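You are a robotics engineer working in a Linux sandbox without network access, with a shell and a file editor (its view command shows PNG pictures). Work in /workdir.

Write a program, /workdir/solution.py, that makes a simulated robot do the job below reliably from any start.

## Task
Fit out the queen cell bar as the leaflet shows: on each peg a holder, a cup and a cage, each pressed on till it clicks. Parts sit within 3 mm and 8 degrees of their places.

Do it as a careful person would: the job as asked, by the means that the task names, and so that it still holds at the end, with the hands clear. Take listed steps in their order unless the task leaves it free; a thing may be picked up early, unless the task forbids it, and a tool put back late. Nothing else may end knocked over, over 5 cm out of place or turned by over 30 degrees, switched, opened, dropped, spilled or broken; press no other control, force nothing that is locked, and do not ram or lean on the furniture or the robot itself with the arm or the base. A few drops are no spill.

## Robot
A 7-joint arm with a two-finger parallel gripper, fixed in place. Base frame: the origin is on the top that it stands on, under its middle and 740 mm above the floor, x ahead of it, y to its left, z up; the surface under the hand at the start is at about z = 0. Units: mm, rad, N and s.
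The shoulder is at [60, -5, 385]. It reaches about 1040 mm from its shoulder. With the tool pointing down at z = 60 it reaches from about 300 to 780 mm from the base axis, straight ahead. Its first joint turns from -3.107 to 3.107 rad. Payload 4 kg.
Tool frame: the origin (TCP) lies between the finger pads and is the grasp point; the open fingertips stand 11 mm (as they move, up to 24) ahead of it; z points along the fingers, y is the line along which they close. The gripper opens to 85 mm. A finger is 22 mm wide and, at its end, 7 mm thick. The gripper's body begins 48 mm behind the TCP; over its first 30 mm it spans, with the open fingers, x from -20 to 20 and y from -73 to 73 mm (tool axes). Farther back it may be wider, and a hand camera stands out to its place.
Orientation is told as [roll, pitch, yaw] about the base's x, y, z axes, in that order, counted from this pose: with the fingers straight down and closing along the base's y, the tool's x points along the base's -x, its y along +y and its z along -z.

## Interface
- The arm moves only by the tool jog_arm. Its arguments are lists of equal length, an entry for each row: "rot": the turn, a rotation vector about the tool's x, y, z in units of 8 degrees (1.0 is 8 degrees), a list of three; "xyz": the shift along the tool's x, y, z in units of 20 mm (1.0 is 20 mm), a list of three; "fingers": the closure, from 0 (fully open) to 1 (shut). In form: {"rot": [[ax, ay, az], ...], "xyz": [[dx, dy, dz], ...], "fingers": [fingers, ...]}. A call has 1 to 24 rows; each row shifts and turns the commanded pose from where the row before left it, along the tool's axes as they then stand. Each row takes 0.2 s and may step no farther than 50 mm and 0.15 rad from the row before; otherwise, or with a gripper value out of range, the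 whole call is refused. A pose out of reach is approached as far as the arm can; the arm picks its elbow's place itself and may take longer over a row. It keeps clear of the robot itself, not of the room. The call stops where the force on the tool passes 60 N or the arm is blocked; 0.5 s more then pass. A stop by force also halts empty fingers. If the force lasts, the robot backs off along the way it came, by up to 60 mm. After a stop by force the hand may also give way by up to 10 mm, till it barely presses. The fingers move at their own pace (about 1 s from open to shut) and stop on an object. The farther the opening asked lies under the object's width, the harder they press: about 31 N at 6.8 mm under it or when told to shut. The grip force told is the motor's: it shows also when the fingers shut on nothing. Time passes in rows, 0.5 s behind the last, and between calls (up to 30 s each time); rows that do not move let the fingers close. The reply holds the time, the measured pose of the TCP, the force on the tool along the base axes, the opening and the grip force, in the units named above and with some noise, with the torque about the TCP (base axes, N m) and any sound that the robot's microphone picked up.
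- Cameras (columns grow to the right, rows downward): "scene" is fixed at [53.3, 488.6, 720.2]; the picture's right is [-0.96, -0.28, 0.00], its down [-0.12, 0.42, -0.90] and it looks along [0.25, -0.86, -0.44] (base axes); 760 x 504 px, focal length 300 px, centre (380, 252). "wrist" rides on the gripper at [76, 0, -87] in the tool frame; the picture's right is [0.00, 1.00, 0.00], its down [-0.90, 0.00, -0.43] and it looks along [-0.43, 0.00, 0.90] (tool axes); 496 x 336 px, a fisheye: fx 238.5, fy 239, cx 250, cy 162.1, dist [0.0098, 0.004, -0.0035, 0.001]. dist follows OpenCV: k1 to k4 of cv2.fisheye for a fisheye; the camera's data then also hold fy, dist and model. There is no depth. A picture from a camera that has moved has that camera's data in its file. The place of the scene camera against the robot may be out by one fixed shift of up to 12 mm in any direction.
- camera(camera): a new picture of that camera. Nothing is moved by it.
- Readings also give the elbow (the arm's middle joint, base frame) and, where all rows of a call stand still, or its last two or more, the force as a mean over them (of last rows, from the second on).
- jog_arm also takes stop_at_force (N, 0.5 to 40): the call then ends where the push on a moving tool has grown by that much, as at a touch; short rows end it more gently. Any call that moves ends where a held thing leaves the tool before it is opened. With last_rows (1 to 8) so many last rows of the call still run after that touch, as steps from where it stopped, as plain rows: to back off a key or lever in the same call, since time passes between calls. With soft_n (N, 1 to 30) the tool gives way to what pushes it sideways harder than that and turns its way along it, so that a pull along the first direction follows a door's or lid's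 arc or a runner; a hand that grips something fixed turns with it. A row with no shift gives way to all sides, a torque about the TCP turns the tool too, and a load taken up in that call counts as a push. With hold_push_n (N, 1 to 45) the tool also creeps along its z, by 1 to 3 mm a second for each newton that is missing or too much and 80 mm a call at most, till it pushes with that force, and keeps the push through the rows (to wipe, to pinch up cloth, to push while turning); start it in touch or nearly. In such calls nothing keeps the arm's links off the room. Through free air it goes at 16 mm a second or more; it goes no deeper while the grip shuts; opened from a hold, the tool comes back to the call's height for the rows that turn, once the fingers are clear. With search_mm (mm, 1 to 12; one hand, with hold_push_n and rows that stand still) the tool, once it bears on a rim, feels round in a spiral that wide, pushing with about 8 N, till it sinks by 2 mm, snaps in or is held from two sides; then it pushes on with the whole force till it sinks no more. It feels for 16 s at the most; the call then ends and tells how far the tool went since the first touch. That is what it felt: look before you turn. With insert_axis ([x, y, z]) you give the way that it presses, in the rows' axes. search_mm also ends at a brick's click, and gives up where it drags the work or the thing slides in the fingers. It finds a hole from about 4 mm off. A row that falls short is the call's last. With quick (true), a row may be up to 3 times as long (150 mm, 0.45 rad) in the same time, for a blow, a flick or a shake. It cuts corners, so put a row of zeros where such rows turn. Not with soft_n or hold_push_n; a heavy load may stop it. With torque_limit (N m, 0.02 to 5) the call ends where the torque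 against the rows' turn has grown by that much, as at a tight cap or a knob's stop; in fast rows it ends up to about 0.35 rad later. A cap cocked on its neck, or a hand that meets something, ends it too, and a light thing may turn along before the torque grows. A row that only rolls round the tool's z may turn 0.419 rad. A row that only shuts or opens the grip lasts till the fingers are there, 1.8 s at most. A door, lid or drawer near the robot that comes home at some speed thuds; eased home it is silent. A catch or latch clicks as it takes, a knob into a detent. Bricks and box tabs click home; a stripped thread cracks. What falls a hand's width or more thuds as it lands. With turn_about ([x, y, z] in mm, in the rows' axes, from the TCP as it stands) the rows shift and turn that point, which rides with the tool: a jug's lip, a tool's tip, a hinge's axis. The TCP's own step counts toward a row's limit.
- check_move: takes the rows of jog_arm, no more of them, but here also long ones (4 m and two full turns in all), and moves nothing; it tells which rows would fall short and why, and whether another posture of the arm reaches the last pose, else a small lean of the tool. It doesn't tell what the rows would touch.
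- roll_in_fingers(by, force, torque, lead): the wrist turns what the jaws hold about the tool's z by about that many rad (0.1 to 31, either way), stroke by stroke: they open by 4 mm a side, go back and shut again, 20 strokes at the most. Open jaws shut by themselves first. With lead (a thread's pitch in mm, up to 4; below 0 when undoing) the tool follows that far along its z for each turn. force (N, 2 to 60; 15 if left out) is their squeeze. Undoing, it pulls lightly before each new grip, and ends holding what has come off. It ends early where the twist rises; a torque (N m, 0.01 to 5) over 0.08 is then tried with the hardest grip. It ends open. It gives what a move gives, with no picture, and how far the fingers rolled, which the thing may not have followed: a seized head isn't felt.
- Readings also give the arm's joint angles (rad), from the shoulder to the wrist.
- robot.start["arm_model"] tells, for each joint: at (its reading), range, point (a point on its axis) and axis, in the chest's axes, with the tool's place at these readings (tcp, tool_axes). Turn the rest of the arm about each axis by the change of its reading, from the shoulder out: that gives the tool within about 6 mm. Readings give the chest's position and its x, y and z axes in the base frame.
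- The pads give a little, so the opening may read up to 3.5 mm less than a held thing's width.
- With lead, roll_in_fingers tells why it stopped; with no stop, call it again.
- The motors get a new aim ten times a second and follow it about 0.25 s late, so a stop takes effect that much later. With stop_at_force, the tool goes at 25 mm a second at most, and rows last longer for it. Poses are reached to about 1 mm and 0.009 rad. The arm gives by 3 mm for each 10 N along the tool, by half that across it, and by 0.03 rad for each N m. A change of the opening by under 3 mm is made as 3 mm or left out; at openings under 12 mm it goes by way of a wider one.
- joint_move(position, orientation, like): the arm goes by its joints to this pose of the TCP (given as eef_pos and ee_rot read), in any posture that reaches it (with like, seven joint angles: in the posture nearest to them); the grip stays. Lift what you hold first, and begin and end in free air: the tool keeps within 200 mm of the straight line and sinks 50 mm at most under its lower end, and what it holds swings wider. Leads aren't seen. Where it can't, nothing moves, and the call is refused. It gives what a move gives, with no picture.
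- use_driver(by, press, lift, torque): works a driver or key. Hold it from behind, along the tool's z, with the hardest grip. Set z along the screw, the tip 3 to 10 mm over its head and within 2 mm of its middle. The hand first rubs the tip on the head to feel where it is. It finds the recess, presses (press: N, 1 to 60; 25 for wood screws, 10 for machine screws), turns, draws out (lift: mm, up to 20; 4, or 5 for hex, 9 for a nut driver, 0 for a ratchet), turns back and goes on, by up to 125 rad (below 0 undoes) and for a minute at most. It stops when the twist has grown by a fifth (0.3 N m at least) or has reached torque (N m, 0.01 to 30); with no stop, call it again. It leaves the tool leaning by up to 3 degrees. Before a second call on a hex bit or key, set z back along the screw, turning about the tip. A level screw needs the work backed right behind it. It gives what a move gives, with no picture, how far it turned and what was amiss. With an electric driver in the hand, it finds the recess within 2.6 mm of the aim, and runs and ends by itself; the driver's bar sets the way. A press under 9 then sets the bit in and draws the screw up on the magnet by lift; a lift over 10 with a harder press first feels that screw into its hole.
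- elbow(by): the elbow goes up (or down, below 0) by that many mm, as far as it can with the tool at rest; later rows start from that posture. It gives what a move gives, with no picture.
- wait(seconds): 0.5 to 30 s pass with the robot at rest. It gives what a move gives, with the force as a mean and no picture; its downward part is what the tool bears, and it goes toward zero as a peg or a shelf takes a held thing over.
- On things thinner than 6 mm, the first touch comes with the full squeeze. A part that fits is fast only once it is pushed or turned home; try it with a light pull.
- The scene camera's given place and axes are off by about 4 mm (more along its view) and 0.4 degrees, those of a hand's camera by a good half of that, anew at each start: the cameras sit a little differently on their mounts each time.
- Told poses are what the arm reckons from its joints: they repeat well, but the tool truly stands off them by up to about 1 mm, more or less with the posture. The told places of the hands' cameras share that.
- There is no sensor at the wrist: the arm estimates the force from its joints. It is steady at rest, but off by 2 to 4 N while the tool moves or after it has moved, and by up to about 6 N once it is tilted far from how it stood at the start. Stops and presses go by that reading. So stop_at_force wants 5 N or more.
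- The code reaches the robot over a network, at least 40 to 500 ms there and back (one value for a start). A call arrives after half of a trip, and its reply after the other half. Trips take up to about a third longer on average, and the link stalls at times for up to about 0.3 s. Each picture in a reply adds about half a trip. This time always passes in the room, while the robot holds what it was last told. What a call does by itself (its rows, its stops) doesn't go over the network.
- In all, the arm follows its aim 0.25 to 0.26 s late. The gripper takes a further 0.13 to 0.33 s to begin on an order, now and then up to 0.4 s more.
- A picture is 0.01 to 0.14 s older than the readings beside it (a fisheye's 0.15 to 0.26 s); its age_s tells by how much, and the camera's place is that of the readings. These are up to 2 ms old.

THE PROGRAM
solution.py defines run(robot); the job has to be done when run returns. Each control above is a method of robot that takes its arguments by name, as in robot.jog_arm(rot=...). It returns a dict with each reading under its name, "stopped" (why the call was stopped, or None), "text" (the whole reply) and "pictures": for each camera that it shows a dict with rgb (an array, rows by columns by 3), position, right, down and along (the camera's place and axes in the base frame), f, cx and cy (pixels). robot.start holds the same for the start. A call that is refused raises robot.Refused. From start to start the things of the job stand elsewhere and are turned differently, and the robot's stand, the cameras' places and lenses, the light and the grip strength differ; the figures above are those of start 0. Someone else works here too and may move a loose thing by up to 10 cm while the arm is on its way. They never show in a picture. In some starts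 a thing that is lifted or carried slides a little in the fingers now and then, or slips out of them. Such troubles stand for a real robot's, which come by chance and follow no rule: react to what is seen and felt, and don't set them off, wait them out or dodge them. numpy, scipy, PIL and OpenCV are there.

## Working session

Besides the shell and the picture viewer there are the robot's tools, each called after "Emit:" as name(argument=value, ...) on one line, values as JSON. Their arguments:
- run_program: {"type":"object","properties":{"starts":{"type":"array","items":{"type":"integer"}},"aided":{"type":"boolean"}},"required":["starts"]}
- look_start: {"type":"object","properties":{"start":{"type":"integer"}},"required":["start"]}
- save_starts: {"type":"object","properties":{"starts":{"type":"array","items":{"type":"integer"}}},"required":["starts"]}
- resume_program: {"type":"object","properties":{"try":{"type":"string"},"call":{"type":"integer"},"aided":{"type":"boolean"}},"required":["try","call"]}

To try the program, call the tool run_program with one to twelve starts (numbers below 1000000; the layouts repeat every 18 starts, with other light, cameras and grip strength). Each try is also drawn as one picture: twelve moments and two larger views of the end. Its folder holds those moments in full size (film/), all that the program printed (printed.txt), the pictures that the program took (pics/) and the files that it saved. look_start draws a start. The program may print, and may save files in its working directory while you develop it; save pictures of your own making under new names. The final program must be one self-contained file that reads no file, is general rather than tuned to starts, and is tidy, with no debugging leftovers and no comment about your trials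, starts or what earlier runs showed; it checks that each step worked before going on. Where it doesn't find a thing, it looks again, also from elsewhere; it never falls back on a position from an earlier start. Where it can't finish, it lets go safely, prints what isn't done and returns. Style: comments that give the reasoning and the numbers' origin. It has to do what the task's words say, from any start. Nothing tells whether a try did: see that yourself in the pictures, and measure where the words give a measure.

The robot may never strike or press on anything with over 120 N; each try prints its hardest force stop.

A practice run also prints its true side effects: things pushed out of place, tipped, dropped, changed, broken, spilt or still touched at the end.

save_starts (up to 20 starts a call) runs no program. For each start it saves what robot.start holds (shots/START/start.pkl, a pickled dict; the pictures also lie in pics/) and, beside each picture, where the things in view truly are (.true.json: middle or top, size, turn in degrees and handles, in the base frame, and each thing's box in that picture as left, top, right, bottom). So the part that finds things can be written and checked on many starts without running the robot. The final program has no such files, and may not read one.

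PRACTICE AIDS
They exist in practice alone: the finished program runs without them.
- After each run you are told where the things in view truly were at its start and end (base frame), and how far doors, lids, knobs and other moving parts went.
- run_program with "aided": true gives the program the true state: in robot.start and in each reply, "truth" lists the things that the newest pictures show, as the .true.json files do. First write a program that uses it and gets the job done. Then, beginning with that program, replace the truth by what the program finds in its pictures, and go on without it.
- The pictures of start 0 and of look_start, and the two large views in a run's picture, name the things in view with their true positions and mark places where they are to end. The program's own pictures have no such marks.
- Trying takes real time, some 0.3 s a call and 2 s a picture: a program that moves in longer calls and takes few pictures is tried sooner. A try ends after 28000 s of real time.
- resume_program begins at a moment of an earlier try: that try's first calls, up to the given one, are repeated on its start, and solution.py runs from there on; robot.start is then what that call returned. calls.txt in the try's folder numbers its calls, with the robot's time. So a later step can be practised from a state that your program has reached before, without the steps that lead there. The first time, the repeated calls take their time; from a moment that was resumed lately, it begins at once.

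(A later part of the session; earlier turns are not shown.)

```bash
cd /workdir && cat build.sh && wc -l src/* && cat src/a_head.py src/b_view.py src/c_bar.py
```

```text
#!/bin/bash
# build.sh -> lib.py (clean program); build.sh dev [extra] -> solution.py with logging; build.sh final -> clean solution.py
cd /workdir; cat src/[a-y]_*.py > lib.py
if [ "$1" = dev ]; then cat lib.py dev_tail.py $2 > solution.py; fi
if [ "$1" = final ]; then cp lib.py solution.py; fi
  126 src/a_head.py
   83 src/b_view.py
   83 src/c_bar.py
  117 src/d_parts.py
   62 src/e_room.py
   93 src/f_hand.py
   61 src/g_grasp.py
   91 src/h_arm.py
  217 src/j_job.py
  933 total
"""Fit out the queen cell bar: four holders, then four cups, then four cages, as the leaflet numbers them.

The scene camera finds the bar roughly. The hand camera then measures the bar and its own mounting error
on the nail heads beside the pegs, and maps the table. Each part is looked at again just before it is
taken, lowered on to its place under a force guard, pressed till it snaps and looked at once more.
A part that can be taken only with a leaning hand (far off, close to the robot, or fallen over) is first
stood on a free spot and then taken from straight above.

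Lengths are in mm, angles in rad and forces in N, all in the base frame unless a name says otherwise.
"""
from dataclasses import dataclass

import cv2
import numpy as np
from scipy import ndimage
from scipy.optimize import least_squares
from scipy.spatial.transform import Rotation

UP = np.array([0.0, 0.0, 1.0])

# The bar, measured in rectified pictures: a white lath with four brown plates, clamped on a board.
PITCH = 54.0
PEG_OFFSETS = PITCH * np.array([-1.5, -0.5, 0.5, 1.5])
PLATE_Z = 36.0
NAILS = np.array([[s + 10.0 * k, 9.0 * k] for s in PEG_OFFSETS for k in (-1, 1)])
# Its outline as boxes: middle along the bar, half length, half width, height. Board, lath, two clamps.
BAR_BOXES = ((0, 145, 35, 10), (0, 124, 13, 36), (-120, 12, 21, 40), (120, 12, 21, 40))

# The leaflet is an A3 sheet that leans back on a stand.
LEAFLET_LENGTH, LEAFLET_LEAN = 420.0, np.radians(27)

# The arm, from its arm_model, and the plate that it stands on (ranges of x, y and z), from pictures.
SHOULDER = np.array([60.0, 0.0, 385.0])
UPPER_ARM, FOREARM, WRIST_TO_TCP = 420.8, 314.4, 309.5
ROBOT_PLATE = ((50, 130), (-115, 245), (80, 100))


@dataclass(frozen=True)
class Kind:
    """A kind of part: a stack of cylinders, measured in close pictures. Heights count from its foot."""
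    name: str
    sections: tuple     # (from, to, radius) of each cylinder
    grip_z: float       # where the fingertips go
    grip_width: float   # what the opening reads when it is held there
    squeeze: float      # how far under that width the fingers are told to go: 5 mm give 18 N, 7 mm 31 N
    mouth_z: float      # the foot's height over the plate when it meets the rim of its place
    seat_z: float       # the foot's height over the plate when it is home

    @property
    def height(self):
        return self.sections[-1][1]

    @property
    def radius(self):
        return max(r for _, _, r in self.sections)


HOLDER = Kind("holder", ((0, 4, 12.8), (4, 20, 9.5)), 6.0, 19.0, 8.0, 8.0, 0.0)
CUP = Kind("cup", ((0, 8, 4.4), (8, 17, 6.3)), 10.0, 12.2, 8.0, 20.0, 13.0)
CAGE = Kind("cage", ((0, 72, 12.2),), 45.0, 24.1, 8.0, 20.0, 4.0)
KINDS = (HOLDER, CUP, CAGE)


def unit(v):
    return v / (np.linalg.norm(v, axis=-1, keepdims=True) + 1e-12)


def heading(angle):
    """The level unit vector at this angle from the base's x."""
    return np.stack([np.cos(angle), np.sin(angle), np.zeros_like(angle)], axis=-1)


def turn(rotvec):
    return Rotation.from_rotvec(rotvec).as_matrix()


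def nearest_turn(angle, near):
    """The angle, changed by whole turns so as to lie nearest to another."""
    return near + (angle - near + np.pi) % (2 * np.pi) - np.pi


@dataclass(eq=False)
class Part:
    """A part somewhere: its middle, and its axis from foot to top."""
    kind: Kind
    middle: np.ndarray
    axis: np.ndarray

    def at(self, height):
        """The point on the axis at this height over the foot."""
        return self.middle + (height - self.kind.height / 2) * self.axis

    def gap_to(self, other):
        """The level distance between two parts, each taken as wide as its widest rim."""
        cores = [np.linspace(p.at(min(p.kind.radius, p.kind.height / 2)),
                             p.at(max(p.kind.height - p.kind.radius, p.kind.height / 2)), 5)[:, :2]
                 for p in (self, other)]
        return np.linalg.norm(cores[0][:, None] - cores[1], axis=-1).min() - self.kind.radius - other.kind.radius

    def rims(self, count=24):
        """Rings of points along each cylinder, one array for each."""
        u = unit(np.cross(self.axis, (0.6, 0.48, 0.64)))
        v = np.cross(self.axis, u)
        t = np.linspace(0, 2 * np.pi, count, endpoint=False)[:, None]
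        circle = np.cos(t) * u + np.sin(t) * v
        return [np.vstack([self.at(h) + r * circle for h in np.linspace(low, high, 2 + (high - low) // 10)])
                for low, high, r in self.kind.sections]


@dataclass
class Frame:
    """A frame on the table: the bar's (at its middle) or the leaflet's (at the middle of its foot)."""
    x: float
    y: float
    yaw: float

    def point(self, along, across=0.0, z=0.0):
        c, s = np.cos(self.yaw), np.sin(self.yaw)
        along, across, z = np.broadcast_arrays(along, across, z)
        return np.stack([self.x + c * along - s * across, self.y + s * along + c * across, z], axis=-1)

    def local(self, points):
        """Along, across and height of points given in the base frame."""
        c, s = np.cos(self.yaw), np.sin(self.yaw)
        dx, dy = points[..., 0] - self.x, points[..., 1] - self.y
        return c * dx + s * dy, c * dy - s * dx, points[..., 2]


# ---------------------------------------------------------------------------------------------- pictures

class View:
    """A picture and its camera. `mount` corrects the told pose: a shift and a turn in the camera's axes."""

    def __init__(self, picture, mount=np.zeros(6)):
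        self.picture = picture
        u, _, vt = np.linalg.svd(np.array([picture[k] for k in ("right", "down", "along")], float).T)
        self.told_axes = u @ vt
        self.set_mount(mount)
        self.focal = np.array([picture["f"], picture.get("fy", picture["f"])], float)
        self.centre = np.array([picture["cx"], picture["cy"]], float)
        self.fisheye = picture.get("dist") if picture.get("model") == "fisheye" else None
        rgb = np.asarray(picture["rgb"], np.float32) + 1
        rows, columns = rgb.shape[:2]
        # The gripper's grey palm fills the bottom middle of every hand picture and serves as a grey card.
        # The scene picture has none, and is taken as it is.
        if self.fisheye is None:
            grey = np.full(3, rgb.mean() / 2)
        else:
            grey = rgb[rows - 12:, columns * 2 // 5:columns * 3 // 5].mean(axis=(0, 1))
        self.rgb = (rgb / grey).astype(np.float32)
        logs = np.log(cv2.GaussianBlur(self.rgb, (0, 0), 0.7))
        self.chroma = logs[..., :2] - logs[..., 1:]
        self.lit = ~grown(cv2.blur(self.rgb[..., 1], (5, 5)) < 0.4, 3)     # all but the fisheye's black corners
        # The teal table's log(R/G) is about -0.3; that of everything on it is 0 or more.
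        self.table = self.lit & (self.chroma[..., 0] < -0.12)

    def set_mount(self, mount):
        self.position = np.asarray(self.picture["position"], float) + self.told_axes @ mount[:3]
        self.axes = self.told_axes @ turn(mount[3:])

    def _stretch(self, theta):
        return np.polyval([*self.fisheye[::-1], 1.0], theta * theta)

    def project(self, points):
        v = (points - self.position) @ self.axes
        if self.fisheye is None:
            return v[..., :2] / np.maximum(v[..., 2:], 1.0) * self.focal + self.centre
        r = np.hypot(v[..., 0], v[..., 1]) + 1e-9
        theta = np.arctan2(r, v[..., 2])
        return v[..., :2] * (theta * self._stretch(theta) / r)[..., None] * self.focal + self.centre

    def on_level(self, pixels, z):
        """Where the hand camera's rays through these pixels reach the height z."""
        m = (np.asarray(pixels, float) - self.centre) / self.focal
        r = np.linalg.norm(m, axis=-1, keepdims=True) + 1e-9
        theta = r / self._stretch(r / self._stretch(r))
        rays = np.concatenate([m / r * np.sin(theta), np.cos(theta)], axis=-1) @ self.axes.T
        return self.position + rays * (z - self.position[2]) / np.minimum(rays[..., 2:], -1e-3)

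    def seen_at(self, image, points):
        """The values of an image of this view at points in space; 0 outside the picture."""
        return sample(image, self.project(points))

    def paint(self, hulls):
        """The mask of some convex bodies, each given by points on it."""
        mask = np.zeros(self.table.shape, np.uint8)
        for points in hulls:
            corners = np.round(self.project(points) * 16).astype(np.int32)
            cv2.fillConvexPoly(mask, cv2.convexHull(corners), 1, shift=4)
        return mask > 0


def sample(image, pixels):
    """An image's values at any array of pixels. OpenCV wants them in rows of limited length."""
    count = pixels.size // 2
    rows = np.zeros((count // 1024 + 1, 1024, 2), np.float32)
    rows.reshape(-1, 2)[:count] = pixels.reshape(-1, 2)
    values = cv2.remap(np.asarray(image, np.float32), rows, None, cv2.INTER_LINEAR)
    return values.reshape(-1, *image.shape[2:])[:count].reshape(pixels.shape[:-1] + image.shape[2:])


def grown(mask, pixels):
    kernel = cv2.getStructuringElement(cv2.MORPH_ELLIPSE, (2 * pixels + 1,) * 2)
    return cv2.dilate(mask.astype(np.uint8), kernel) > 0


def peak_offset(before, at, after):
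    """Where a parabola through three evenly spaced values peaks, in steps from the middle one."""
    return np.clip(0.5 * (before - after) / np.minimum(before + after - 2 * at, -1e-9), -0.5, 0.5)


# ----------------------------------------------------------------------------------------------- the bar

def find_bar(view, around, reach, yaws, step):
    """Search for the lath's pattern of brown and white within `reach` of a frame; None if it isn't there."""
    best_score, best = 6.0, None        # the pattern has 8 edges, worth 1 each; other things score up to 5
    plate, gap = round(20 / step), round(PITCH / 2 / step)
    ticks = step * np.arange(-round((reach + 130) / step), round((reach + 130) / step) + 1)
    along, across = np.meshgrid(ticks, ticks[np.abs(ticks) < reach + 15])
    for yaw in yaws:
        frame = Frame(around.x, around.y, around.yaw + yaw)
        rgb = view.seen_at(view.rgb, frame.point(along, across, PLATE_Z - 1)) + 0.05
        red, green, blue = cv2.split(np.log(cv2.blur(rgb, (plate, round(24 / step)))))
        warmth, light = red - green, (green + blue) / 2
        edges = sum(np.tanh((np.roll(light, k, 1) - light) / 0.4) * (np.abs(np.roll(warmth, k, 1) - 0.04) < 0.18)
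                    for k in (-gap, gap)) * np.clip(warmth / 0.06, 0, 1)
        score = sum(np.roll(edges, round(s / step), 1) for s in PEG_OFFSETS) * (np.abs(along) < reach)
        at = np.unravel_index(score.argmax(), score.shape)
        if score[at] > best_score:
            best_score, best = score[at], Frame(*frame.point(along[at], across[at])[:2], frame.yaw)
    return best


def find_nails(view, bar):
    """The nail heads that a close view shows, as (number, pixel). `bar` may be off by 7 mm and 2 degrees."""
    step = 0.25
    along, across = np.meshgrid(np.arange(-104, 104, step), np.arange(-24, 24, step))
    light = np.log(view.seen_at(view.rgb.mean(axis=2), bar.point(along, across, PLATE_Z)) + 0.05)
    # A nail head, 2 mm wide, is brighter than its surroundings in every direction: the weaker of the two
    # curvatures tells it from the plates' edges. It also lies on a dark plate.
    xx, yy, xy = (ndimage.gaussian_filter(light, 0.8 / step, order=o) for o in ((0, 2), (2, 0), (1, 1)))
    spot = np.maximum(-(xx + yy) / 2 - np.hypot((xx - yy) / 2, xy), 0) / step ** 2

    def cells(points):
        return tuple(np.round((points[..., k] - grid[0, 0]) / step).astype(int)
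                     for k, grid in ((1, across), (0, along)))

    # First the eight together, so that a glint can't pass for one of them.
    slack = np.sqrt(ndimage.maximum_filter(spot, 5))
    shifts = np.mgrid[-8:8.1:0.5, -8:8.1:0.5].reshape(2, -1).T
    patterns = np.array([NAILS @ turn(yaw * UP)[:2, :2].T * scale + shifts[:, None]
                         for yaw in np.radians(np.arange(-2.4, 2.5, 0.3))
                         for scale in (0.98, 0.99, 1.0, 1.01, 1.02)]).reshape(-1, len(NAILS), 2)
    pattern = patterns[slack[cells(patterns)].sum(axis=1).argmax()]
    nails = []
    for number, (row, column) in enumerate(zip(*cells(pattern))):
        patch = spot[row - 6:row + 7, column - 6:column + 7]
        i, j = np.unravel_index(patch.argmax(), patch.shape)
        if 0 < i < 12 and 0 < j < 12 and patch[i, j] > 0.012:
            s = along[0, column - 6 + j] + step * peak_offset(*patch[i, j - 1:j + 2])
            t = across[row - 6 + i, 0] + step * peak_offset(*patch[i - 1:i + 2, j])
            nails.append((number, view.project(bar.point(s, t, PLATE_Z))))
    return nails


def calibrate(views, bar):
    """Fit the bar's frame and the hand camera's mounting error to the nails, seen with the hand turned
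    different ways. Returns both, or None if fewer than three views agree."""
    sightings = [(view, find_nails(view, bar)) for view in views]
    sightings = [(view, NAILS[[n for n, _ in nails]], np.array([pixel for _, pixel in nails]))
                 for view, nails in sightings if nails]
    spread = np.array([2.5] * 3 + [0.004] * 3)      # how far the hand camera is said to be off

    def misses(x):
        for view, nails, pixels in sightings:
            view.set_mount(x[:6] * spread)
            yield view.project(Frame(*x[6:]).point(*nails.T, PLATE_Z)) - pixels

    fit = least_squares(lambda x: np.concatenate([x[:6], *(m.ravel() / 0.4 for m in misses(x))]),
                        [0] * 6 + [bar.x, bar.y, bar.yaw], loss="soft_l1", x_scale=[1] * 8 + [0.01])
    if sum(np.sum(np.linalg.norm(m, axis=1) < 1.2) >= 3 for m in misses(fit.x)) < 3:
        return None
    return Frame(*fit.x[6:]), fit.x[:6] * spread


def finger_middle(views):
    """Where along the tool's y the gap between the open fingers appears. Its edges are the pads' far edges."""
    position, axes, _ = views[0].hand
    y, z = np.meshgrid(np.arange(-48, 48.01, 0.1), np.arange(-15, 5, 0.2))
    gap = views[0].seen_at(np.any([view.table for view in views], axis=0),
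                           position + np.dstack([np.full_like(y, -11), y, z]) @ axes.T)
    return float(np.sum(gap * y) / np.sum(gap))
```

```bash
cd /workdir && cat src/d_parts.py src/e_room.py src/f_hand.py
```

```text
# --------------------------------------------------------------------------------------------- the parts

def outline(kind, middles, axes, eye, count=12):
    """Points on the outline that parts show to an eye, and the outward directions there: [part, point, xyz].

    For each direction across the line of sight it is the point of the rims that lies farthest that way.
    """
    middles, axes = middles[:, None], axes[:, None]
    ray = unit(middles - eye)
    side = unit(np.cross(axes, ray))
    t = (np.arange(count)[:, None] + 0.5) * 2 * np.pi / count
    outward = np.cos(t) * side + np.sin(t) * np.cross(ray, side)
    axial = np.sum(outward * axes, axis=-1, keepdims=True)
    heights, radii = np.array([(h - kind.height / 2, r) for *ends, r in kind.sections for h in ends]).T
    rim = np.argmax(axial * heights + np.sqrt(1 - axial ** 2) * radii, axis=-1)[..., None]
    return middles + heights[rim] * axes + radii[rim] * unit(outward - axial * axes), outward


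class Scan:
    """What a view tells about loose parts. The hand, the bar and the fitted parts are painted out."""

    def __init__(self, view, bar, fitted):
        self.view = view
        self.table = view.table.astype(np.float32)
        mounted = grown(view.paint([rim for part in fitted for rim in part.rims()]), 3)
        known = mounted | grown(view.paint(finger_bodies(*view.hand) + bar_bodies(bar)), 1)
        self.stuff = view.lit & ~view.table & ~known
        # Chroma as measured: cages (0.2, 0.4 to 0.7), holders (0.06, 0.17), cups (0.2, 0.2), the board the same.
        warmth, yellowness = view.chroma[..., 0], view.chroma[..., 1]
        yellow = view.lit & (yellowness > 0.3) & (warmth > 0.02) & (warmth < 0.75 * yellowness)
        dull = self.stuff & ~grown(yellow, 2)
        self.masks = {HOLDER: np.float32(dull & (warmth < 0.14) & (yellowness > 0.06)),
                      CUP: np.float32(dull & (warmth > 0.6 * yellowness - 0.02) & (yellowness > 0.03)),
                      CAGE: np.float32(yellow & ~mounted)}
        # Yellow stands out against anything; the dull colours count only against the table and known things.
        plain = np.float32(np.maximum(self.table, 0.7 * (known | yellow)))
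        self.grounds = {HOLDER: plain, CUP: plain, CAGE: np.maximum(self.table, 0.8 - self.masks[CAGE])}

    def blobs(self, kind):
        """The middles of the patches that have about a kind's colour and size, and table round much of them."""
        _, labels, stats, middles = cv2.connectedComponentsWithStats(self.masks[kind].astype(np.uint8))
        distance = np.linalg.norm(self.view.on_level(middles, kind.height / 2) - self.view.position, axis=1)
        size = stats[:, cv2.CC_STAT_AREA] * (distance / self.view.focal[0]) ** 2 / (2 * kind.radius * kind.height)
        patches = ((i, grown(labels == i, 3)) for i in np.flatnonzero((size > 0.25) & (size < 2.5)))
        return middles[[i for i, patch in patches if self.table[grown(patch, 2) & ~patch].mean() > 0.4]]

    def evidence(self, kind, middles, axes):
        """For each supposed part: 1 if it is seen whole, 0 if it is hidden, -1 if table shows in its place."""
        view = self.view
        points, outward = outline(kind, middles, axes, view.position)
        points, outward = (np.hstack([v, (v + np.roll(v, 1, axis=1)) / 2]) for v in (points, outward))
        blur = 1 + 1.5 * np.linalg.norm(middles - view.position, axis=1)[:, None, None] / view.focal[0]
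        inside = view.project(points - np.minimum(blur, 0.6 * kind.radius) * outward)
        filled = sample(self.masks[kind], inside).mean(axis=1)
        framed = sample(self.grounds[kind], view.project(points + blur * outward)).mean(axis=1)
        return (filled * framed) ** 2 - sample(self.table, inside).mean(axis=1)

    def shows(self, part):
        return self.evidence(part.kind, part.middle[None], part.axis[None])[0]


def resting_poses(kind):
    """The ways a part can rest on the table, as (height of its middle, axes)."""
    return [(kind.height / 2, np.array([UP, -UP])), (kind.radius, heading(np.radians(np.arange(0, 360, 15))))]


def find_parts(scans):
    """All the loose parts that these scans agree on, the surest first."""
    found = []
    nearby = box_corners(np.arange(-4, 5, 2), np.arange(-4, 5, 2), 0)
    for kind in KINDS:
        blobs = [scan.blobs(kind) for scan in scans]
        for level, axes in resting_poses(kind):
            spots = np.vstack([scan.view.on_level(pixels, level) for scan, pixels in zip(scans, blobs)])
            spots = np.unique((np.round(spots / 2) * (2, 2, 0) + nearby[:, None]).reshape(-1, 3), axis=0) + level * UP
            spots = spots[sum(s.view.seen_at(s.masks[kind] - 2 * s.table, spots) for s in scans) > 0.5]
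            for axis in axes if len(spots) else ():
                score = sum(scan.evidence(kind, spots, axis[None]) for scan in scans) * (1 if axis[2] > 0 else 0.9)
                found += [(score[i], Part(kind, spots[i], axis)) for i in np.flatnonzero(score > 0.3)]
    parts = []
    for score, part in sorted(found, key=lambda f: -f[0]):
        if all(np.linalg.norm(part.middle - other.middle) > 80 or part.gap_to(other) > -3 for other in parts):
            part.score = score
            parts.append(part)
    return parts


def outline_misses(scan, part):
    """Where table lies behind a part's outline: points of it, the outward directions, and how far the edge in
    the picture lies outside them. Red less green is used, as blur mixes it evenly between part and table."""
    view = scan.view
    (points,), (outward,) = outline(part.kind, part.middle[None], part.axis[None], view.position, 32)
    reach = 3.5 * np.linalg.norm(points - view.position, axis=1) / view.focal[0]
    pixels = view.project(points + np.linspace(-1, 1, 15)[:, None, None] * reach[:, None] * outward)
    profile = sample(view.rgb[..., 0] - view.rgb[..., 1], pixels)
    inner, outer = profile[:3].mean(axis=0), profile[-3:].mean(axis=0)
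    share = np.clip((profile - outer) / np.maximum(inner - outer, 1e-3), 0, 1).mean(axis=0)
    clear = (sample(scan.table, pixels[-1]) > 0.5) & (sample(scan.table, pixels[0]) < 0.5) & (inner > outer + 0.1)
    return points[clear], outward[clear], ((2 * share - 1) * reach)[clear]


def refined(scans, part, reach):
    """The part, moved by up to `reach` along the table to where its outline fits these scans best."""
    ticks = np.arange(-reach, reach + 0.1)
    spots = part.middle + box_corners(ticks, ticks, 0)
    score = sum(scan.evidence(part.kind, spots, part.axis[None]) for scan in scans)
    part = Part(part.kind, spots[score >= score.max() - 0.02].mean(axis=0), part.axis)
    for _ in range(4):
        points, outward, misses = map(np.concatenate, zip(*(outline_misses(scan, part) for scan in scans)))
        # Unknown: a level shift, a turn about the vertical, and a swelling that takes up the blur's bias.
        slopes = np.column_stack([outward[:, :2], np.cross(points - part.middle, outward)[:, 2] / 10, misses ** 0])
        weighted = slopes.T / np.hypot(0.5, misses)
        dx, dy, twist, _ = np.linalg.solve(weighted @ slopes + np.diag([0.2, 0.2, 1, 4]), weighted @ misses)
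        part = Part(part.kind, part.middle + (dx, dy, 0), turn(twist / 10 * UP) @ part.axis)
    return part


# --------------------------------------------------------------------------------------------- the table

class TableMap:
    """The table from above: where it is bare, and points on all that stands there besides the parts."""
    CELL = 4.0

    def __init__(self, scans, bar, parts):
        self.corner = np.array([-100.0, -700.0])
        rows, columns = np.mgrid[:350, :300]
        self.cells = np.dstack([columns, rows, 0 * rows]) * self.CELL + (*self.corner, 0)
        bodies = [rim for part in parts for rim in part.rims()]
        bare = other = paper = 0
        for scan in scans:
            view = scan.view
            stuff = scan.stuff & ~grown(view.paint(bodies), 5)
            white = stuff & (view.rgb[..., 0] > 2) & (np.abs(view.chroma).max(axis=2) < 0.12)
            seen = view.seen_at(np.dstack([scan.table, stuff, white]), self.cells) > 0.5
            bare, other, paper = bare + seen[..., 0], other + seen[..., 1], paper + seen[..., 2]
        self.bare = bare > 0
        self.leaflet = self.find_leaflet(~self.bare & (paper > 0), bar)
        # What is neither table nor known is taken to be as high as the candy tin. Its rim is enough.
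        clutter = ndimage.binary_opening(~self.bare & (other > 0), np.ones((3, 3))) & grown(self.bare, 2)
        clutter = self.cells[clutter]
        self.obstacles = [box_corners(*(np.arange(low, high + 1, 10) for low, high in ROBOT_PLATE))]
        if self.leaflet:
            along, across, _ = self.leaflet.local(clutter)
            clutter = clutter[(np.abs(along) > LEAFLET_LENGTH / 2 + 12) | (across > 12)]
            along, up, _ = box_corners(np.linspace(-0.5, 0.5, 43) * LEAFLET_LENGTH, np.arange(0, 301, 10), 0).T
            self.obstacles.append(self.leaflet.point(along, -up * np.sin(LEAFLET_LEAN), up * np.cos(LEAFLET_LEAN)))
        self.obstacles += [clutter + z * UP for z in (20, 40, 60)]
        for middle, length, width, height in BAR_BOXES:
            top = box_corners(middle + np.linspace(-length, length, length // 2),
                              np.linspace(-width, width, width // 3), height)
            self.obstacles.append(bar.point(*top.T))
        self.obstacles = np.vstack(self.obstacles)

    def find_leaflet(self, paper, bar):
        """The leaflet's foot: an edge of its length with paper behind it, and table before and beside it."""
        along, across = np.meshgrid(*[np.arange(-640, 640, self.CELL)] * 2)
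        length = round(LEAFLET_LENGTH / self.CELL)
        best_score, best = 2.2, None        # three cues, worth 1 each
        for yaw in np.radians(np.arange(0, 360, 2)):
            frame = Frame(bar.x, bar.y, yaw)
            cells = (frame.point(along, across)[..., :2] - self.corner) / self.CELL
            bare, white = cv2.split(sample(np.dstack([self.bare, paper]), cells))
            ends = sum(np.roll(cv2.blur(bare, (5, 3)), k * (length // 2 + 3), 1) for k in (-1, 1)) / 2
            score = np.roll(cv2.blur(bare, (length, 3)), -2, 0) + np.roll(cv2.blur(white, (length, 3)) + ends, 2, 0)
            at = np.unravel_index(score.argmax(), score.shape)
            if score[at] > best_score:
                best_score, best = score[at], Frame(*frame.point(along[at], across[at])[:2], yaw)
        return best

    def free_spots(self, parts):
        """Spots with bare table round them, best first: roomy, and where the arm reaches every way."""
        room = ndimage.distance_transform_edt(self.bare) * self.CELL
        for part in parts:
            room = np.minimum(room, np.linalg.norm((self.cells - part.middle)[..., :2], axis=-1) - part.kind.height / 2)
        spots, room = self.cells[::6, ::6].reshape(-1, 3), room[::6, ::6].ravel()
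        merit = np.minimum(room, 80) - 0.3 * np.abs(np.hypot(spots[:, 0], spots[:, 1]) - 500) - 0.02 * np.abs(spots[:, 1])
        return [spots[i] for i in np.argsort(-merit)[:60] if room[i] > 35]


# ---------------------------------------------------------------------------------------------- the hand

def fingertip(opening):
    """How far the fingertips stand ahead of the TCP; they swing forward as they shut."""
    return float(np.interp(opening, (26, 43, 65, 85), (24, 22.5, 18, 11)))


def hand_boxes(opening):
    """The hand as boxes in the tool frame: x from, x to, |y| from, |y| to, front z. All are open at the back."""
    half, tip = opening / 2, fingertip(opening)
    return np.array([(-11, 11, half, half + 8, tip),            # pads
                     (-11, 11, half, half + 15, tip - 22),      # fingers
                     (-20, 20, half, half + 33, tip - 38),      # their links
                     (-20, 20, 0, 73, -48),                     # knuckles
                     (-47, 47, 0, 47, -70),                     # body and wrist
                     (47, 113, 0, 30, -70),                     # camera
                     (47, 88, 0, 50, -140)])                    # the wrist's housing


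def box_corners(xs, ys, zs):
    return np.stack(np.meshgrid(xs, ys, zs), axis=-1).reshape(-1, 3).astype(float)


def finger_bodies(position, axes, opening):
    """What the hand camera sees of the hand, as convex bodies in the base frame."""
    return [position + box_corners((x0, x1), (side * y0, side * y1), (front, max(front - 45, -80))) @ axes.T
            for x0, x1, y0, y1, front in hand_boxes(opening)[:4] for side in (-1, 1)]


def bar_bodies(bar):
    """The bar as convex bodies, short enough to keep straight edges in a fisheye picture."""
    bodies = []
    for middle, length, width, height in BAR_BOXES:
        cuts = np.linspace(middle - length, middle + length, 2 + length // 15)
        bodies += [bar.point(*box_corners(ends, (-width, width), (0, height)).T) for ends in zip(cuts, cuts[1:])]
    return bodies


@dataclass(frozen=True, eq=False)
class Pose:
    """A pose of the TCP. `yaw` is where the camera's side of the hand faces; `lean` swings the fingers that way."""
    position: np.ndarray
    yaw: float
    lean: float = 0.0

    @property
    def axes(self):
        return turn(self.yaw * UP) @ turn((0, -self.lean, 0)) @ np.diag([1, -1, -1])

    def shifted(self, shift):
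        return Pose(self.position + shift, self.yaw, self.lean)

    def at_height(self, z):
        return self.shifted((z - self.position[2]) * UP)

    def line_to(self, goal, step):
        """Even steps to the goal, none longer than `step` or turning by more than a row may."""
        shift, yaw, lean = goal.position - self.position, goal.yaw - self.yaw, goal.lean - self.lean
        count = int(max(np.linalg.norm(shift) / step, np.hypot(yaw, lean) / 0.14)) + 1
        return [Pose(self.position + f * shift, self.yaw + f * yaw, self.lean + f * lean)
                for f in np.arange(1, count + 1) / count]


def azimuth(point):
    return float(np.arctan2(point[1] - SHOULDER[1], point[0] - SHOULDER[0]))


def reachable(pose):
    """Whether the elbow and the wrist take this pose well short of their limits."""
    fingers = pose.axes[:, 2]
    wrist = pose.position - WRIST_TO_TCP * fingers
    span = np.linalg.norm(wrist - SHOULDER)
    if not 265 < span < 712:
        return False
    slope = np.arcsin((wrist[2] - SHOULDER[2]) / span) - np.arccos(
        (span ** 2 + FOREARM ** 2 - UPPER_ARM ** 2) / (2 * span * FOREARM))
    return fingers @ (np.cos(slope) * heading(azimuth(wrist)) + np.sin(slope) * UP) > np.cos(1.9)


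def clearance(pose, boxes, obstacles):
    """How far the hand's boxes stay from these points; 0 where one is inside."""
    x, y, z = ((obstacles - pose.position) @ pose.axes).T[:, :, None]
    x0, x1, _, y1, front = boxes.T
    outside = np.maximum([np.maximum(x0 - x, x - x1), np.abs(y) - y1, z - front], 0)
    return float(np.sqrt(np.sum(outside ** 2, axis=0).min(initial=1e4)))


def hang(pose, boxes):
    """How far the lowest corner of these boxes hangs under the TCP."""
    x0, x1, _, _, front = boxes.T
    return float(np.max(front * np.cos(pose.lean) - np.array([x0, x1]) * np.sin(pose.lean)))
```

```bash
cd /workdir && cat src/g_grasp.py src/h_arm.py src/j_job.py dev_tail.py
```

```text
@dataclass
class Grasp:
    """A way to take a part. `tip` is the change of lean that turns it toward upright afterwards."""
    part: Part
    yaw: float
    lean: float
    tip: float = 0.0

    @property
    def direct(self):
        """Whether the part can go straight to the bar in this grip."""
        return self.part.axis[2] > 0.9 and self.lean == 0

    @property
    def opening(self):
        return 2 * self.part.kind.radius + 12

    @property
    def pose(self):
        part, kind = self.part, self.part.kind
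        # A leaning pad's corner dips under the fingertip's middle. It has to clear the table, both now and
        # when the part is put down, and a holder's flange.
        dip, later_dip = 11 * np.abs(np.sin([self.lean, self.lean + self.tip]))
        point = part.at(max(kind.grip_z, later_dip + (5.5 if kind is HOLDER else 1.5)))
        if part.axis[2] < 0.9:
            point[2] = max(dip + 1.2, part.at(0)[2] - 27)
        pose = Pose(point, self.yaw, self.lean)
        return pose.shifted(-fingertip(kind.grip_width) * pose.axes[:, 2])


def possible_grasps(part):
    """Grasps across the part's axis, each with a cost that counts the handling that it leaves to do."""
    leans = np.radians([0, 10, -10, 20, -20, 30, -30, 40, -40])
    # A quarter turn has to start and end with the wrist and its camera clear of the table.
    quarter_turns = np.radians([(-30, 90), (60, -90)])
    outward = azimuth(part.middle)
    if abs(part.axis[2]) > 0.9:
        yaws = outward + np.radians(np.arange(-150, 151, 10))
        turning = [(yaw, *quarter) for yaw in yaws for quarter in quarter_turns if part.axis[2] < 0]
    else:
        yaws = nearest_turn(np.arctan2(part.axis[1], part.axis[0]) + np.array([0, np.pi]), outward)
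        turning = [(yaw, *quarter) for yaw, quarter in zip(yaws, quarter_turns)]
    for yaw, lean, tip in turning + [(yaw, lean, 0.0) for yaw in yaws for lean in leans]:
        cost = 0.6 * (yaw - outward) ** 2 + 5 * (lean != 0) + 3 * abs(lean) + 12 * (part.axis[2] < 0.9 and not tip)
        yield cost, Grasp(part, yaw, lean, tip)


def best_grasp(part, obstacles):
    """The cheapest grasp within reach and its cost, which rises steeply as the hand comes near to things."""
    obstacles = obstacles[np.linalg.norm((obstacles - part.middle)[:, :2], axis=1) < 320]
    best_cost, best = np.inf, None
    for cost, grasp in sorted(possible_grasps(part), key=lambda g: g[0]):
        pose = grasp.pose
        if cost < best_cost and reachable(pose) and reachable(pose.shifted(100 * UP)):
            room = clearance(pose, hand_boxes(grasp.opening), obstacles)
            cost += 40 / np.clip(room, 0.1, 15)
            if room > 1 and cost < best_cost:
                best_cost, best = cost, grasp
    return best_cost, best


# ----------------------------------------------------------------------------------------------- the arm

class Trouble(Exception):
    """A step did not work out."""


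class Arm:
    """Moves by rows. `aim` is the pose that the rows so far have led to, `pose` the one that is measured."""
    HOME_AXES = np.diag([-1.0, 1.0, -1.0])      # the tool's axes where ee_rot reads 0

    def __init__(self, robot):
        self.robot = robot
        self.reading = robot.start
        self.opening = 85.0
        self.sounds = ""
        self.aim = Pose(np.zeros(3), 0.0)
        self.aim = self.pose

    @property
    def axes(self):
        return Rotation.from_euler("xyz", self.reading["ee_rot"]).as_matrix() @ self.HOME_AXES

    @property
    def pose(self):
        axes = self.axes
        yaw = np.arctan2(axes[0, 1], -axes[1, 1])
        return Pose(np.array(self.reading["eef_pos"], float), nearest_turn(yaw, self.aim.yaw),
                    np.arctan2(axes[2, 0], -axes[2, 2]))

    @property
    def gap(self):
        return self.reading["opening"]

    @property
    def push(self):
        """The force with which the tool is held up."""
        return self.reading["wrist_force"][2]

    def note(self, reading):
        self.reading = reading
        self.sounds += str(reading.get("heard") or "")

    def try_move(self, *goals, step=40.0, rest=0, **options):
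        """Go through these poses in straight lines, then stand still for `rest` rows. False if it is cut short."""
        poses = [self.aim]
        for goal in goals:
            poses += poses[-1].line_to(goal, step)
        poses += poses[-1:] * rest
        for first in range(0, len(poses) - 1, 24):
            leg = poses[first:first + 25]
            rows = list(zip(leg, leg[1:]))
            self.note(self.robot.jog_arm(
                xyz=[((b.position - a.position) @ a.axes / 20).tolist() for a, b in rows],
                rot=[(Rotation.from_matrix(a.axes.T @ b.axes).as_rotvec(degrees=True) / 8).tolist() for a, b in rows],
                fingers=[1 - self.opening / 85] * len(rows), **options))
            self.aim = leg[-1]
            if self.reading["stopped"] or "out of reach" in self.reading["text"]:
                # The robot's own aim now lies on the row's line, as far along it as the tool got.
                upright = np.allclose(leg[0].position[:2], leg[-1].position[:2]) and leg[0].yaw == leg[-1].yaw
                self.aim = self.aim.at_height(self.pose.position[2]) if upright else self.pose
                return False
        return True

    def move(self, *goals, **options):
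        if not self.try_move(*goals, **options):
            raise Trouble("the arm did not get where it was sent")

    def swing_to(self, pose):
        """Go by the joints, into the posture with the elbow up and the wrist in the middle of its range."""
        like = [azimuth(pose.position), 0.4, 0.0, 1.5, 0.0, 1.2, 0.0]
        orientation = Rotation.from_matrix(pose.axes @ self.HOME_AXES).as_euler("xyz")
        self.note(self.robot.joint_move(position=pose.position.tolist(), orientation=orientation.tolist(), like=like))
        self.aim = pose
        self.aim = self.pose

    def settle(self):
        """Take out what the measured pose differs from the aim by more than the joints' play of 0.6 mm."""
        for _ in range(3):
            shift = (self.aim.position - self.pose.position) @ self.aim.axes
            twist = Rotation.from_matrix(self.axes.T @ self.aim.axes).as_rotvec(degrees=True)
            if np.abs(shift).max() < 0.8 and np.abs(twist).max() < 0.5:
                return
            self.note(self.robot.jog_arm(xyz=[(0.6 * shift / 20).tolist(), [0, 0, 0]],
                                         rot=[(0.6 * twist / 8).tolist(), [0, 0, 0]],
                                         fingers=[1 - self.opening / 85] * 2))

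    def set_fingers(self, opening):
        self.opening = float(opening)
        self.try_move(rest=3)


# ----------------------------------------------------------------------------------------------- the job

# Places to look from: along and across the bar, height, quarter turns from the bar's direction, lean.
# The low ones show the nails with the hand turned three ways; the high ones show all the table twice or more.
VIEWPOINTS = ((-170, 0, 240, 0, 0), (-130, 50, 260, -1, 0), (-30, 10, 120, -1, 0), (130, 50, 260, -1, 0),
              (220, 0, 260, 0, 0.4), (20, 0, 120, 0, 0), (-60, 0, 120, 0, 0), (30, -10, 120, 1, 0),
              (130, -50, 260, 1, 0), (-130, -50, 260, 1, 0))


class Job:
    def __init__(self, robot):
        self.robot = robot
        self.arm = Arm(robot)
        self.mount = np.zeros(6)
        self.bar = self.table = None
        self.loose, self.fitted = [], []

    # ---- looking

    def look(self):
        view = View(self.robot.camera(camera="wrist")["pictures"]["wrist"], self.mount)
        view.hand = (self.arm.pose.position, self.arm.axes, self.arm.gap)
        return view

    def scan(self, view):
        return Scan(view, self.bar, self.fitted)

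    def look_from(self, along, across, z, quarters, lean):
        self.arm.move(Pose(self.bar.point(along, across, z), self.bar.yaw + quarters * np.pi / 2, lean), rest=3)
        return self.look()

    def first_survey(self):
        arm = self.arm
        arm.move(arm.aim.at_height(390))
        scene = View(self.robot.camera(camera="scene")["pictures"]["scene"])
        self.bar = find_bar(scene, Frame(450, 130, 0), 450, np.radians(np.arange(-90, 90, 4)), 3.0)
        above = self.bar.point(0, 0, 390.0)
        arm.move(Pose(above, arm.aim.yaw + azimuth(above) - azimuth(arm.aim.position)))
        arm.swing_to(Pose(above, self.bar.yaw))
        views = [self.look_from(-20, 0, 300, 0, 0)]
        self.bar = find_bar(views[0], self.bar, 50, np.radians(np.arange(-8, 8.1, 1)), 1.0)
        views += [self.look_from(*viewpoint) for viewpoint in VIEWPOINTS]
        self.bar, self.mount = calibrate([view for view in views if view.position[2] < 250], self.bar)
        for view in views:
            view.set_mount(self.mount)
        self.map_table(views)
        off = finger_middle(views)
        log('LATERAL', off)
        self.mount[0] -= off
        self.bar = Frame(*self.bar.point(0, off)[:2], self.bar.yaw)

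    def survey(self):
        self.arm.move(self.arm.aim.at_height(200))
        self.arm.opening = 85
        self.travel(Pose(self.bar.point(-20, 0, 300.0), self.bar.yaw))
        self.map_table([self.look_from(*viewpoint) for viewpoint in ((-20, 0, 300, 0, 0),) + VIEWPOINTS if viewpoint[2] > 200])

    def map_table(self, views):
        scans = [self.scan(view) for view in views]
        parts = find_parts(scans)
        self.loose = []
        for kind in KINDS:
            wanted = len(PEG_OFFSETS) - sum(part.kind is kind for part in self.fitted)
            self.loose += [refined(scans, part, 2) for part in parts if part.kind is kind][:wanted]
        self.table = TableMap(scans, self.bar, self.loose)
        log('MAP', self.bar, self.mount[:3], self.mount[3:] * 1000, [(p.kind.name, p.middle, p.axis) for p in self.loose])

    # ---- moving

    def obstacles(self, but=None):
        return np.vstack([self.table.obstacles] + [rim for part in self.loose + self.fitted if part is not but
                                                   for rim in part.rims()])

    def travel(self, goal, held=None):
        """Go up and across to above the goal, high enough for a cage anywhere and for all that is on the way."""
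        start, boxes, obstacles = self.arm.aim, hand_boxes(self.arm.opening), self.obstacles()
        if held:
            x, y, z = np.vstack(held.rims()).T
            boxes = np.vstack([boxes, (x.min(), x.max(), 0, y.max(), z.max())])
        z = max(goal.position[2], CAGE.height + 12 + max(hang(start, boxes), hang(goal, boxes)))
        while z < 400 and any(clearance(pose.at_height(z), boxes, obstacles) < 11 for pose in start.line_to(goal, 10)):
            z += 10
        self.arm.move(start.at_height(max(z, start.position[2])), goal.at_height(z), step=25 if held else 40, rest=2)

    # ---- handling

    def choose(self, kind):
        options = [best_grasp(part, self.obstacles(but=part)) for part in self.loose if part.kind is kind]
        _, grasp = min(options, key=lambda option: option[0], default=(0, None))
        if grasp is None:
            raise Trouble(f"no {kind.name} is in sight and within reach")
        return grasp

    def take(self, grasp):
        arm, kind = self.arm, grasp.part.kind
        arm.opening = grasp.opening
        self.travel(grasp.pose)
        self.loose.remove(grasp.part)
        scan = self.scan(self.look())
        grasp.part = refined([scan], grasp.part, 6)
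        log('HOVER', kind.name, grasp.part.middle, scan.shows(grasp.part).round(2), np.degrees([grasp.yaw, grasp.lean, grasp.tip]))
        if scan.shows(grasp.part) < -0.15:
            raise Trouble(f"the {kind.name} is not where it was")
        arm.move(grasp.pose.at_height(arm.aim.position[2]))
        arm.move(grasp.pose, step=5, rest=2, stop_at_force=7)
        arm.settle()
        scan = self.scan(self.look())
        part = refined([scan], grasp.part, 2)
        log('CLOSE', part.middle, scan.shows(part).round(2))
        if scan.shows(part) < -0.15:
            raise Trouble(f"the {kind.name} is not between the fingers")
        arm.set_fingers(0)
        arm.try_move(rest=3)
        if arm.gap < kind.grip_width - 3:
            raise Trouble(f"the fingers missed the {kind.name}")
        self.look()
        held = Part(kind, (part.middle - arm.pose.position) @ arm.axes * (1, 0, 1), unit(part.axis @ arm.axes * (1, 0, 1)))
        log('HELD', held.middle, held.axis * 100)
        return held

    def put_down(self, held, grasp):
        arm, kind = self.arm, held.kind
        boxes, obstacles = hand_boxes(grasp.opening), self.obstacles()
        for spot in self.table.free_spots(self.loose):
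            for yaw in azimuth(spot) + np.radians([0, 60, -60, 110, -110, 150, -150]):
                pose = Pose(spot, yaw, grasp.lean + grasp.tip)
                drop = -(np.vstack(held.rims()) @ pose.axes[2]).min()
                pose = pose.shifted(-pose.axes @ held.middle).at_height(max(drop, hang(pose, boxes)))
                if reachable(pose) and reachable(pose.shifted(100 * UP)) and clearance(pose, boxes, obstacles) > 15:
                    self.travel(pose, held)
                    self.look()
                    arm.move(pose.shifted(12 * UP), step=20)
                    arm.try_move(pose.shifted(-0.5 * UP), step=1.5, rest=1, stop_at_force=5)
                    part = Part(kind, arm.pose.position + arm.axes @ held.middle, UP)
                    part.middle[2] = kind.height / 2
                    arm.set_fingers(grasp.opening)
                    self.loose.append(part)
                    return

    def press_on(self, held, peg):
        arm, kind = self.arm, held.kind
        seat = Part(kind, self.bar.point(peg, 0, PLATE_Z + kind.seat_z + kind.height / 2), UP)
        home = Pose(seat.middle, self.bar.yaw)
        home = home.shifted(-home.axes @ held.middle)
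        entry = kind.mouth_z - kind.seat_z
        self.travel(home, held)
        arm.move(home.shifted((entry + 10) * UP), step=20, rest=2)
        arm.settle()
        self.look()
        arm.sounds = ""
        free = arm.push
        arm.move(home.shifted((entry + 3) * UP), step=2, stop_at_force=6)
        arm.try_move(home.shifted(-2 * UP), step=1, stop_at_force=6)
        log('TOUCH', kind.name, arm.pose.position - home.position)
        if arm.pose.position[2] - home.position[2] > entry - 1:
            arm.try_move(rest=2, hold_push_n=10, search_mm=3)
            arm.aim = arm.pose
            log('SEARCHED', arm.pose.position - home.position)
        self.press(free, home.position[2] - 1.5)
        log('PRESSED', kind.name, arm.sounds, arm.pose.position - home.position, round(arm.push - free, 1))
        arm.set_fingers(2 * kind.radius + 16)
        top = Pose(seat.at(kind.height + fingertip(0)), self.bar.yaw)
        arm.move(top.shifted(10 * UP), step=20, rest=1)
        if True:
            arm.set_fingers(0)
            arm.settle()
            free = arm.push
            arm.try_move(top.shifted(-4 * UP), step=1, stop_at_force=6)
            log('THUMB0', arm.pose.position - top.position)
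            self.press(free, top.position[2] - 3)
            log('THUMB', kind.name, arm.sounds, arm.pose.position - top.position)
            arm.move(top.shifted(10 * UP), step=5)
        arm.opening = 50
        arm.move(top.shifted(40 * UP), step=20, rest=2)
        self.look()
        self.fitted.append(seat)

    def press(self, free, lowest):
        arm = self.arm
        aim, touch = arm.aim, arm.pose.position
        for _ in range(12):
            snapped = arm.sounds.count("snap") > arm.sounds.count("pop")
            if arm.push - free > (15 if snapped else 28) or arm.pose.position[2] < lowest:
                break
            arm.try_move(arm.aim.shifted(-2.5 * UP + (touch - arm.pose.position) * (0.7, 0.7, 0)), step=1)
        arm.try_move(aim.at_height(arm.pose.position[2] - 1.5), step=3)

    def fit_one(self, kind, peg):
        for _ in range(5):
            try:
                grasp = self.choose(kind)
                held = self.take(grasp)
                if grasp.direct:
                    return self.press_on(held, peg)
                self.put_down(held, grasp)
            except Trouble as trouble:
                log('TROUBLE', trouble)
                self.look()
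                self.arm.set_fingers(40)
                self.survey()
        raise Trouble("gave up")

    def do_all(self):
        self.first_survey()
        for kind in KINDS:
            for peg in PEG_OFFSETS:
                self.fit_one(kind, peg)
        self.arm.move(self.arm.aim.at_height(260))


def run(robot):
    try:
        Job(robot).do_all()
    except Trouble as trouble:
        print(trouble)


# ======================= DEV ONLY
import pickle as _pickle, traceback as _tb, builtins as _b, sys as _sys
np.set_printoptions(precision=1, suppress=True, linewidth=220)
def log(*a):
    with open('log.txt', 'a') as f: _b.print(*a, file=f)
class Spy:
    def __init__(s, r): s.r = r; s.start = r.start; s.Refused = r.Refused; s.n = 0; s.k = 0; s.last = r.start; s.truth = r.start.get('truth') or []
    def __getattr__(s, name):
        def call(**kw):
            s.n += 1
            who = '>'.join(f.name for f in _tb.extract_stack()[-8:-1] if f.name not in ('jog', 'try_move', 'run', '<module>', 'main', '_run0', '_run_code', '_run_module_as_main', 'move', 'do_all', 'fit_one'))
            try: r = getattr(s.r, name)(**kw)
            except s.Refused as e: log(s.n, name, 'REFUSED', e); raise
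            if r.get('truth'): s.truth = r['truth']
            if name == 'camera':
                p = dict(r['pictures'][kw['camera']]); l = s.last
                p['tcp'] = (np.array(l['eef_pos']), Rotation.from_euler('xyz', l['ee_rot']).as_matrix() @ np.diag([-1., 1, -1])); p['opening'] = l['opening']; p['truth'] = r.get('truth'); p['who'] = who; p['call'] = s.n
                with open('pics.seq', 'ab') as f: _pickle.dump(p, f)
                near = [(t['name'], t['centre'], t['tilt'], t['foot_top_z']) for t in r.get('truth') or [] if np.hypot(*(np.array(t['centre']) - l['eef_pos'])[:2]) < 28]
                log(s.n, who, 'PIC', s.k, near); s.k += 1
            elif 'eef_pos' in r:
                s.last = r
                skip = ('time', 'eef_pos', 'ee_rot', 'wrist_force', 'torque', 'opening', 'finger_force', 'joint angles', 'elbow:', 'joints allow', 'chest', 'mean force')
                log(s.n, who, len(kw.get('xyz', ())), f"t{r['time']:.0f}", r['eef_pos'], r['ee_rot'], 'F', r['wrist_force'], 'o', r['opening'], r['finger_force'], 'q', np.array(r['joint angles']), ' | '.join(l for l in r['text'].split('\n') if not l.startswith(skip)))
            else: log(s.n, name, r['text'].replace('\n', ' | '))
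            return r
        return call
_run0 = globals().get('run')
def run(robot):
    global SPY
    SPY = Spy(robot)
    try: globals().get('experiment', _run0)(SPY)
    except Exception: log(_tb.format_exc()); raise
```

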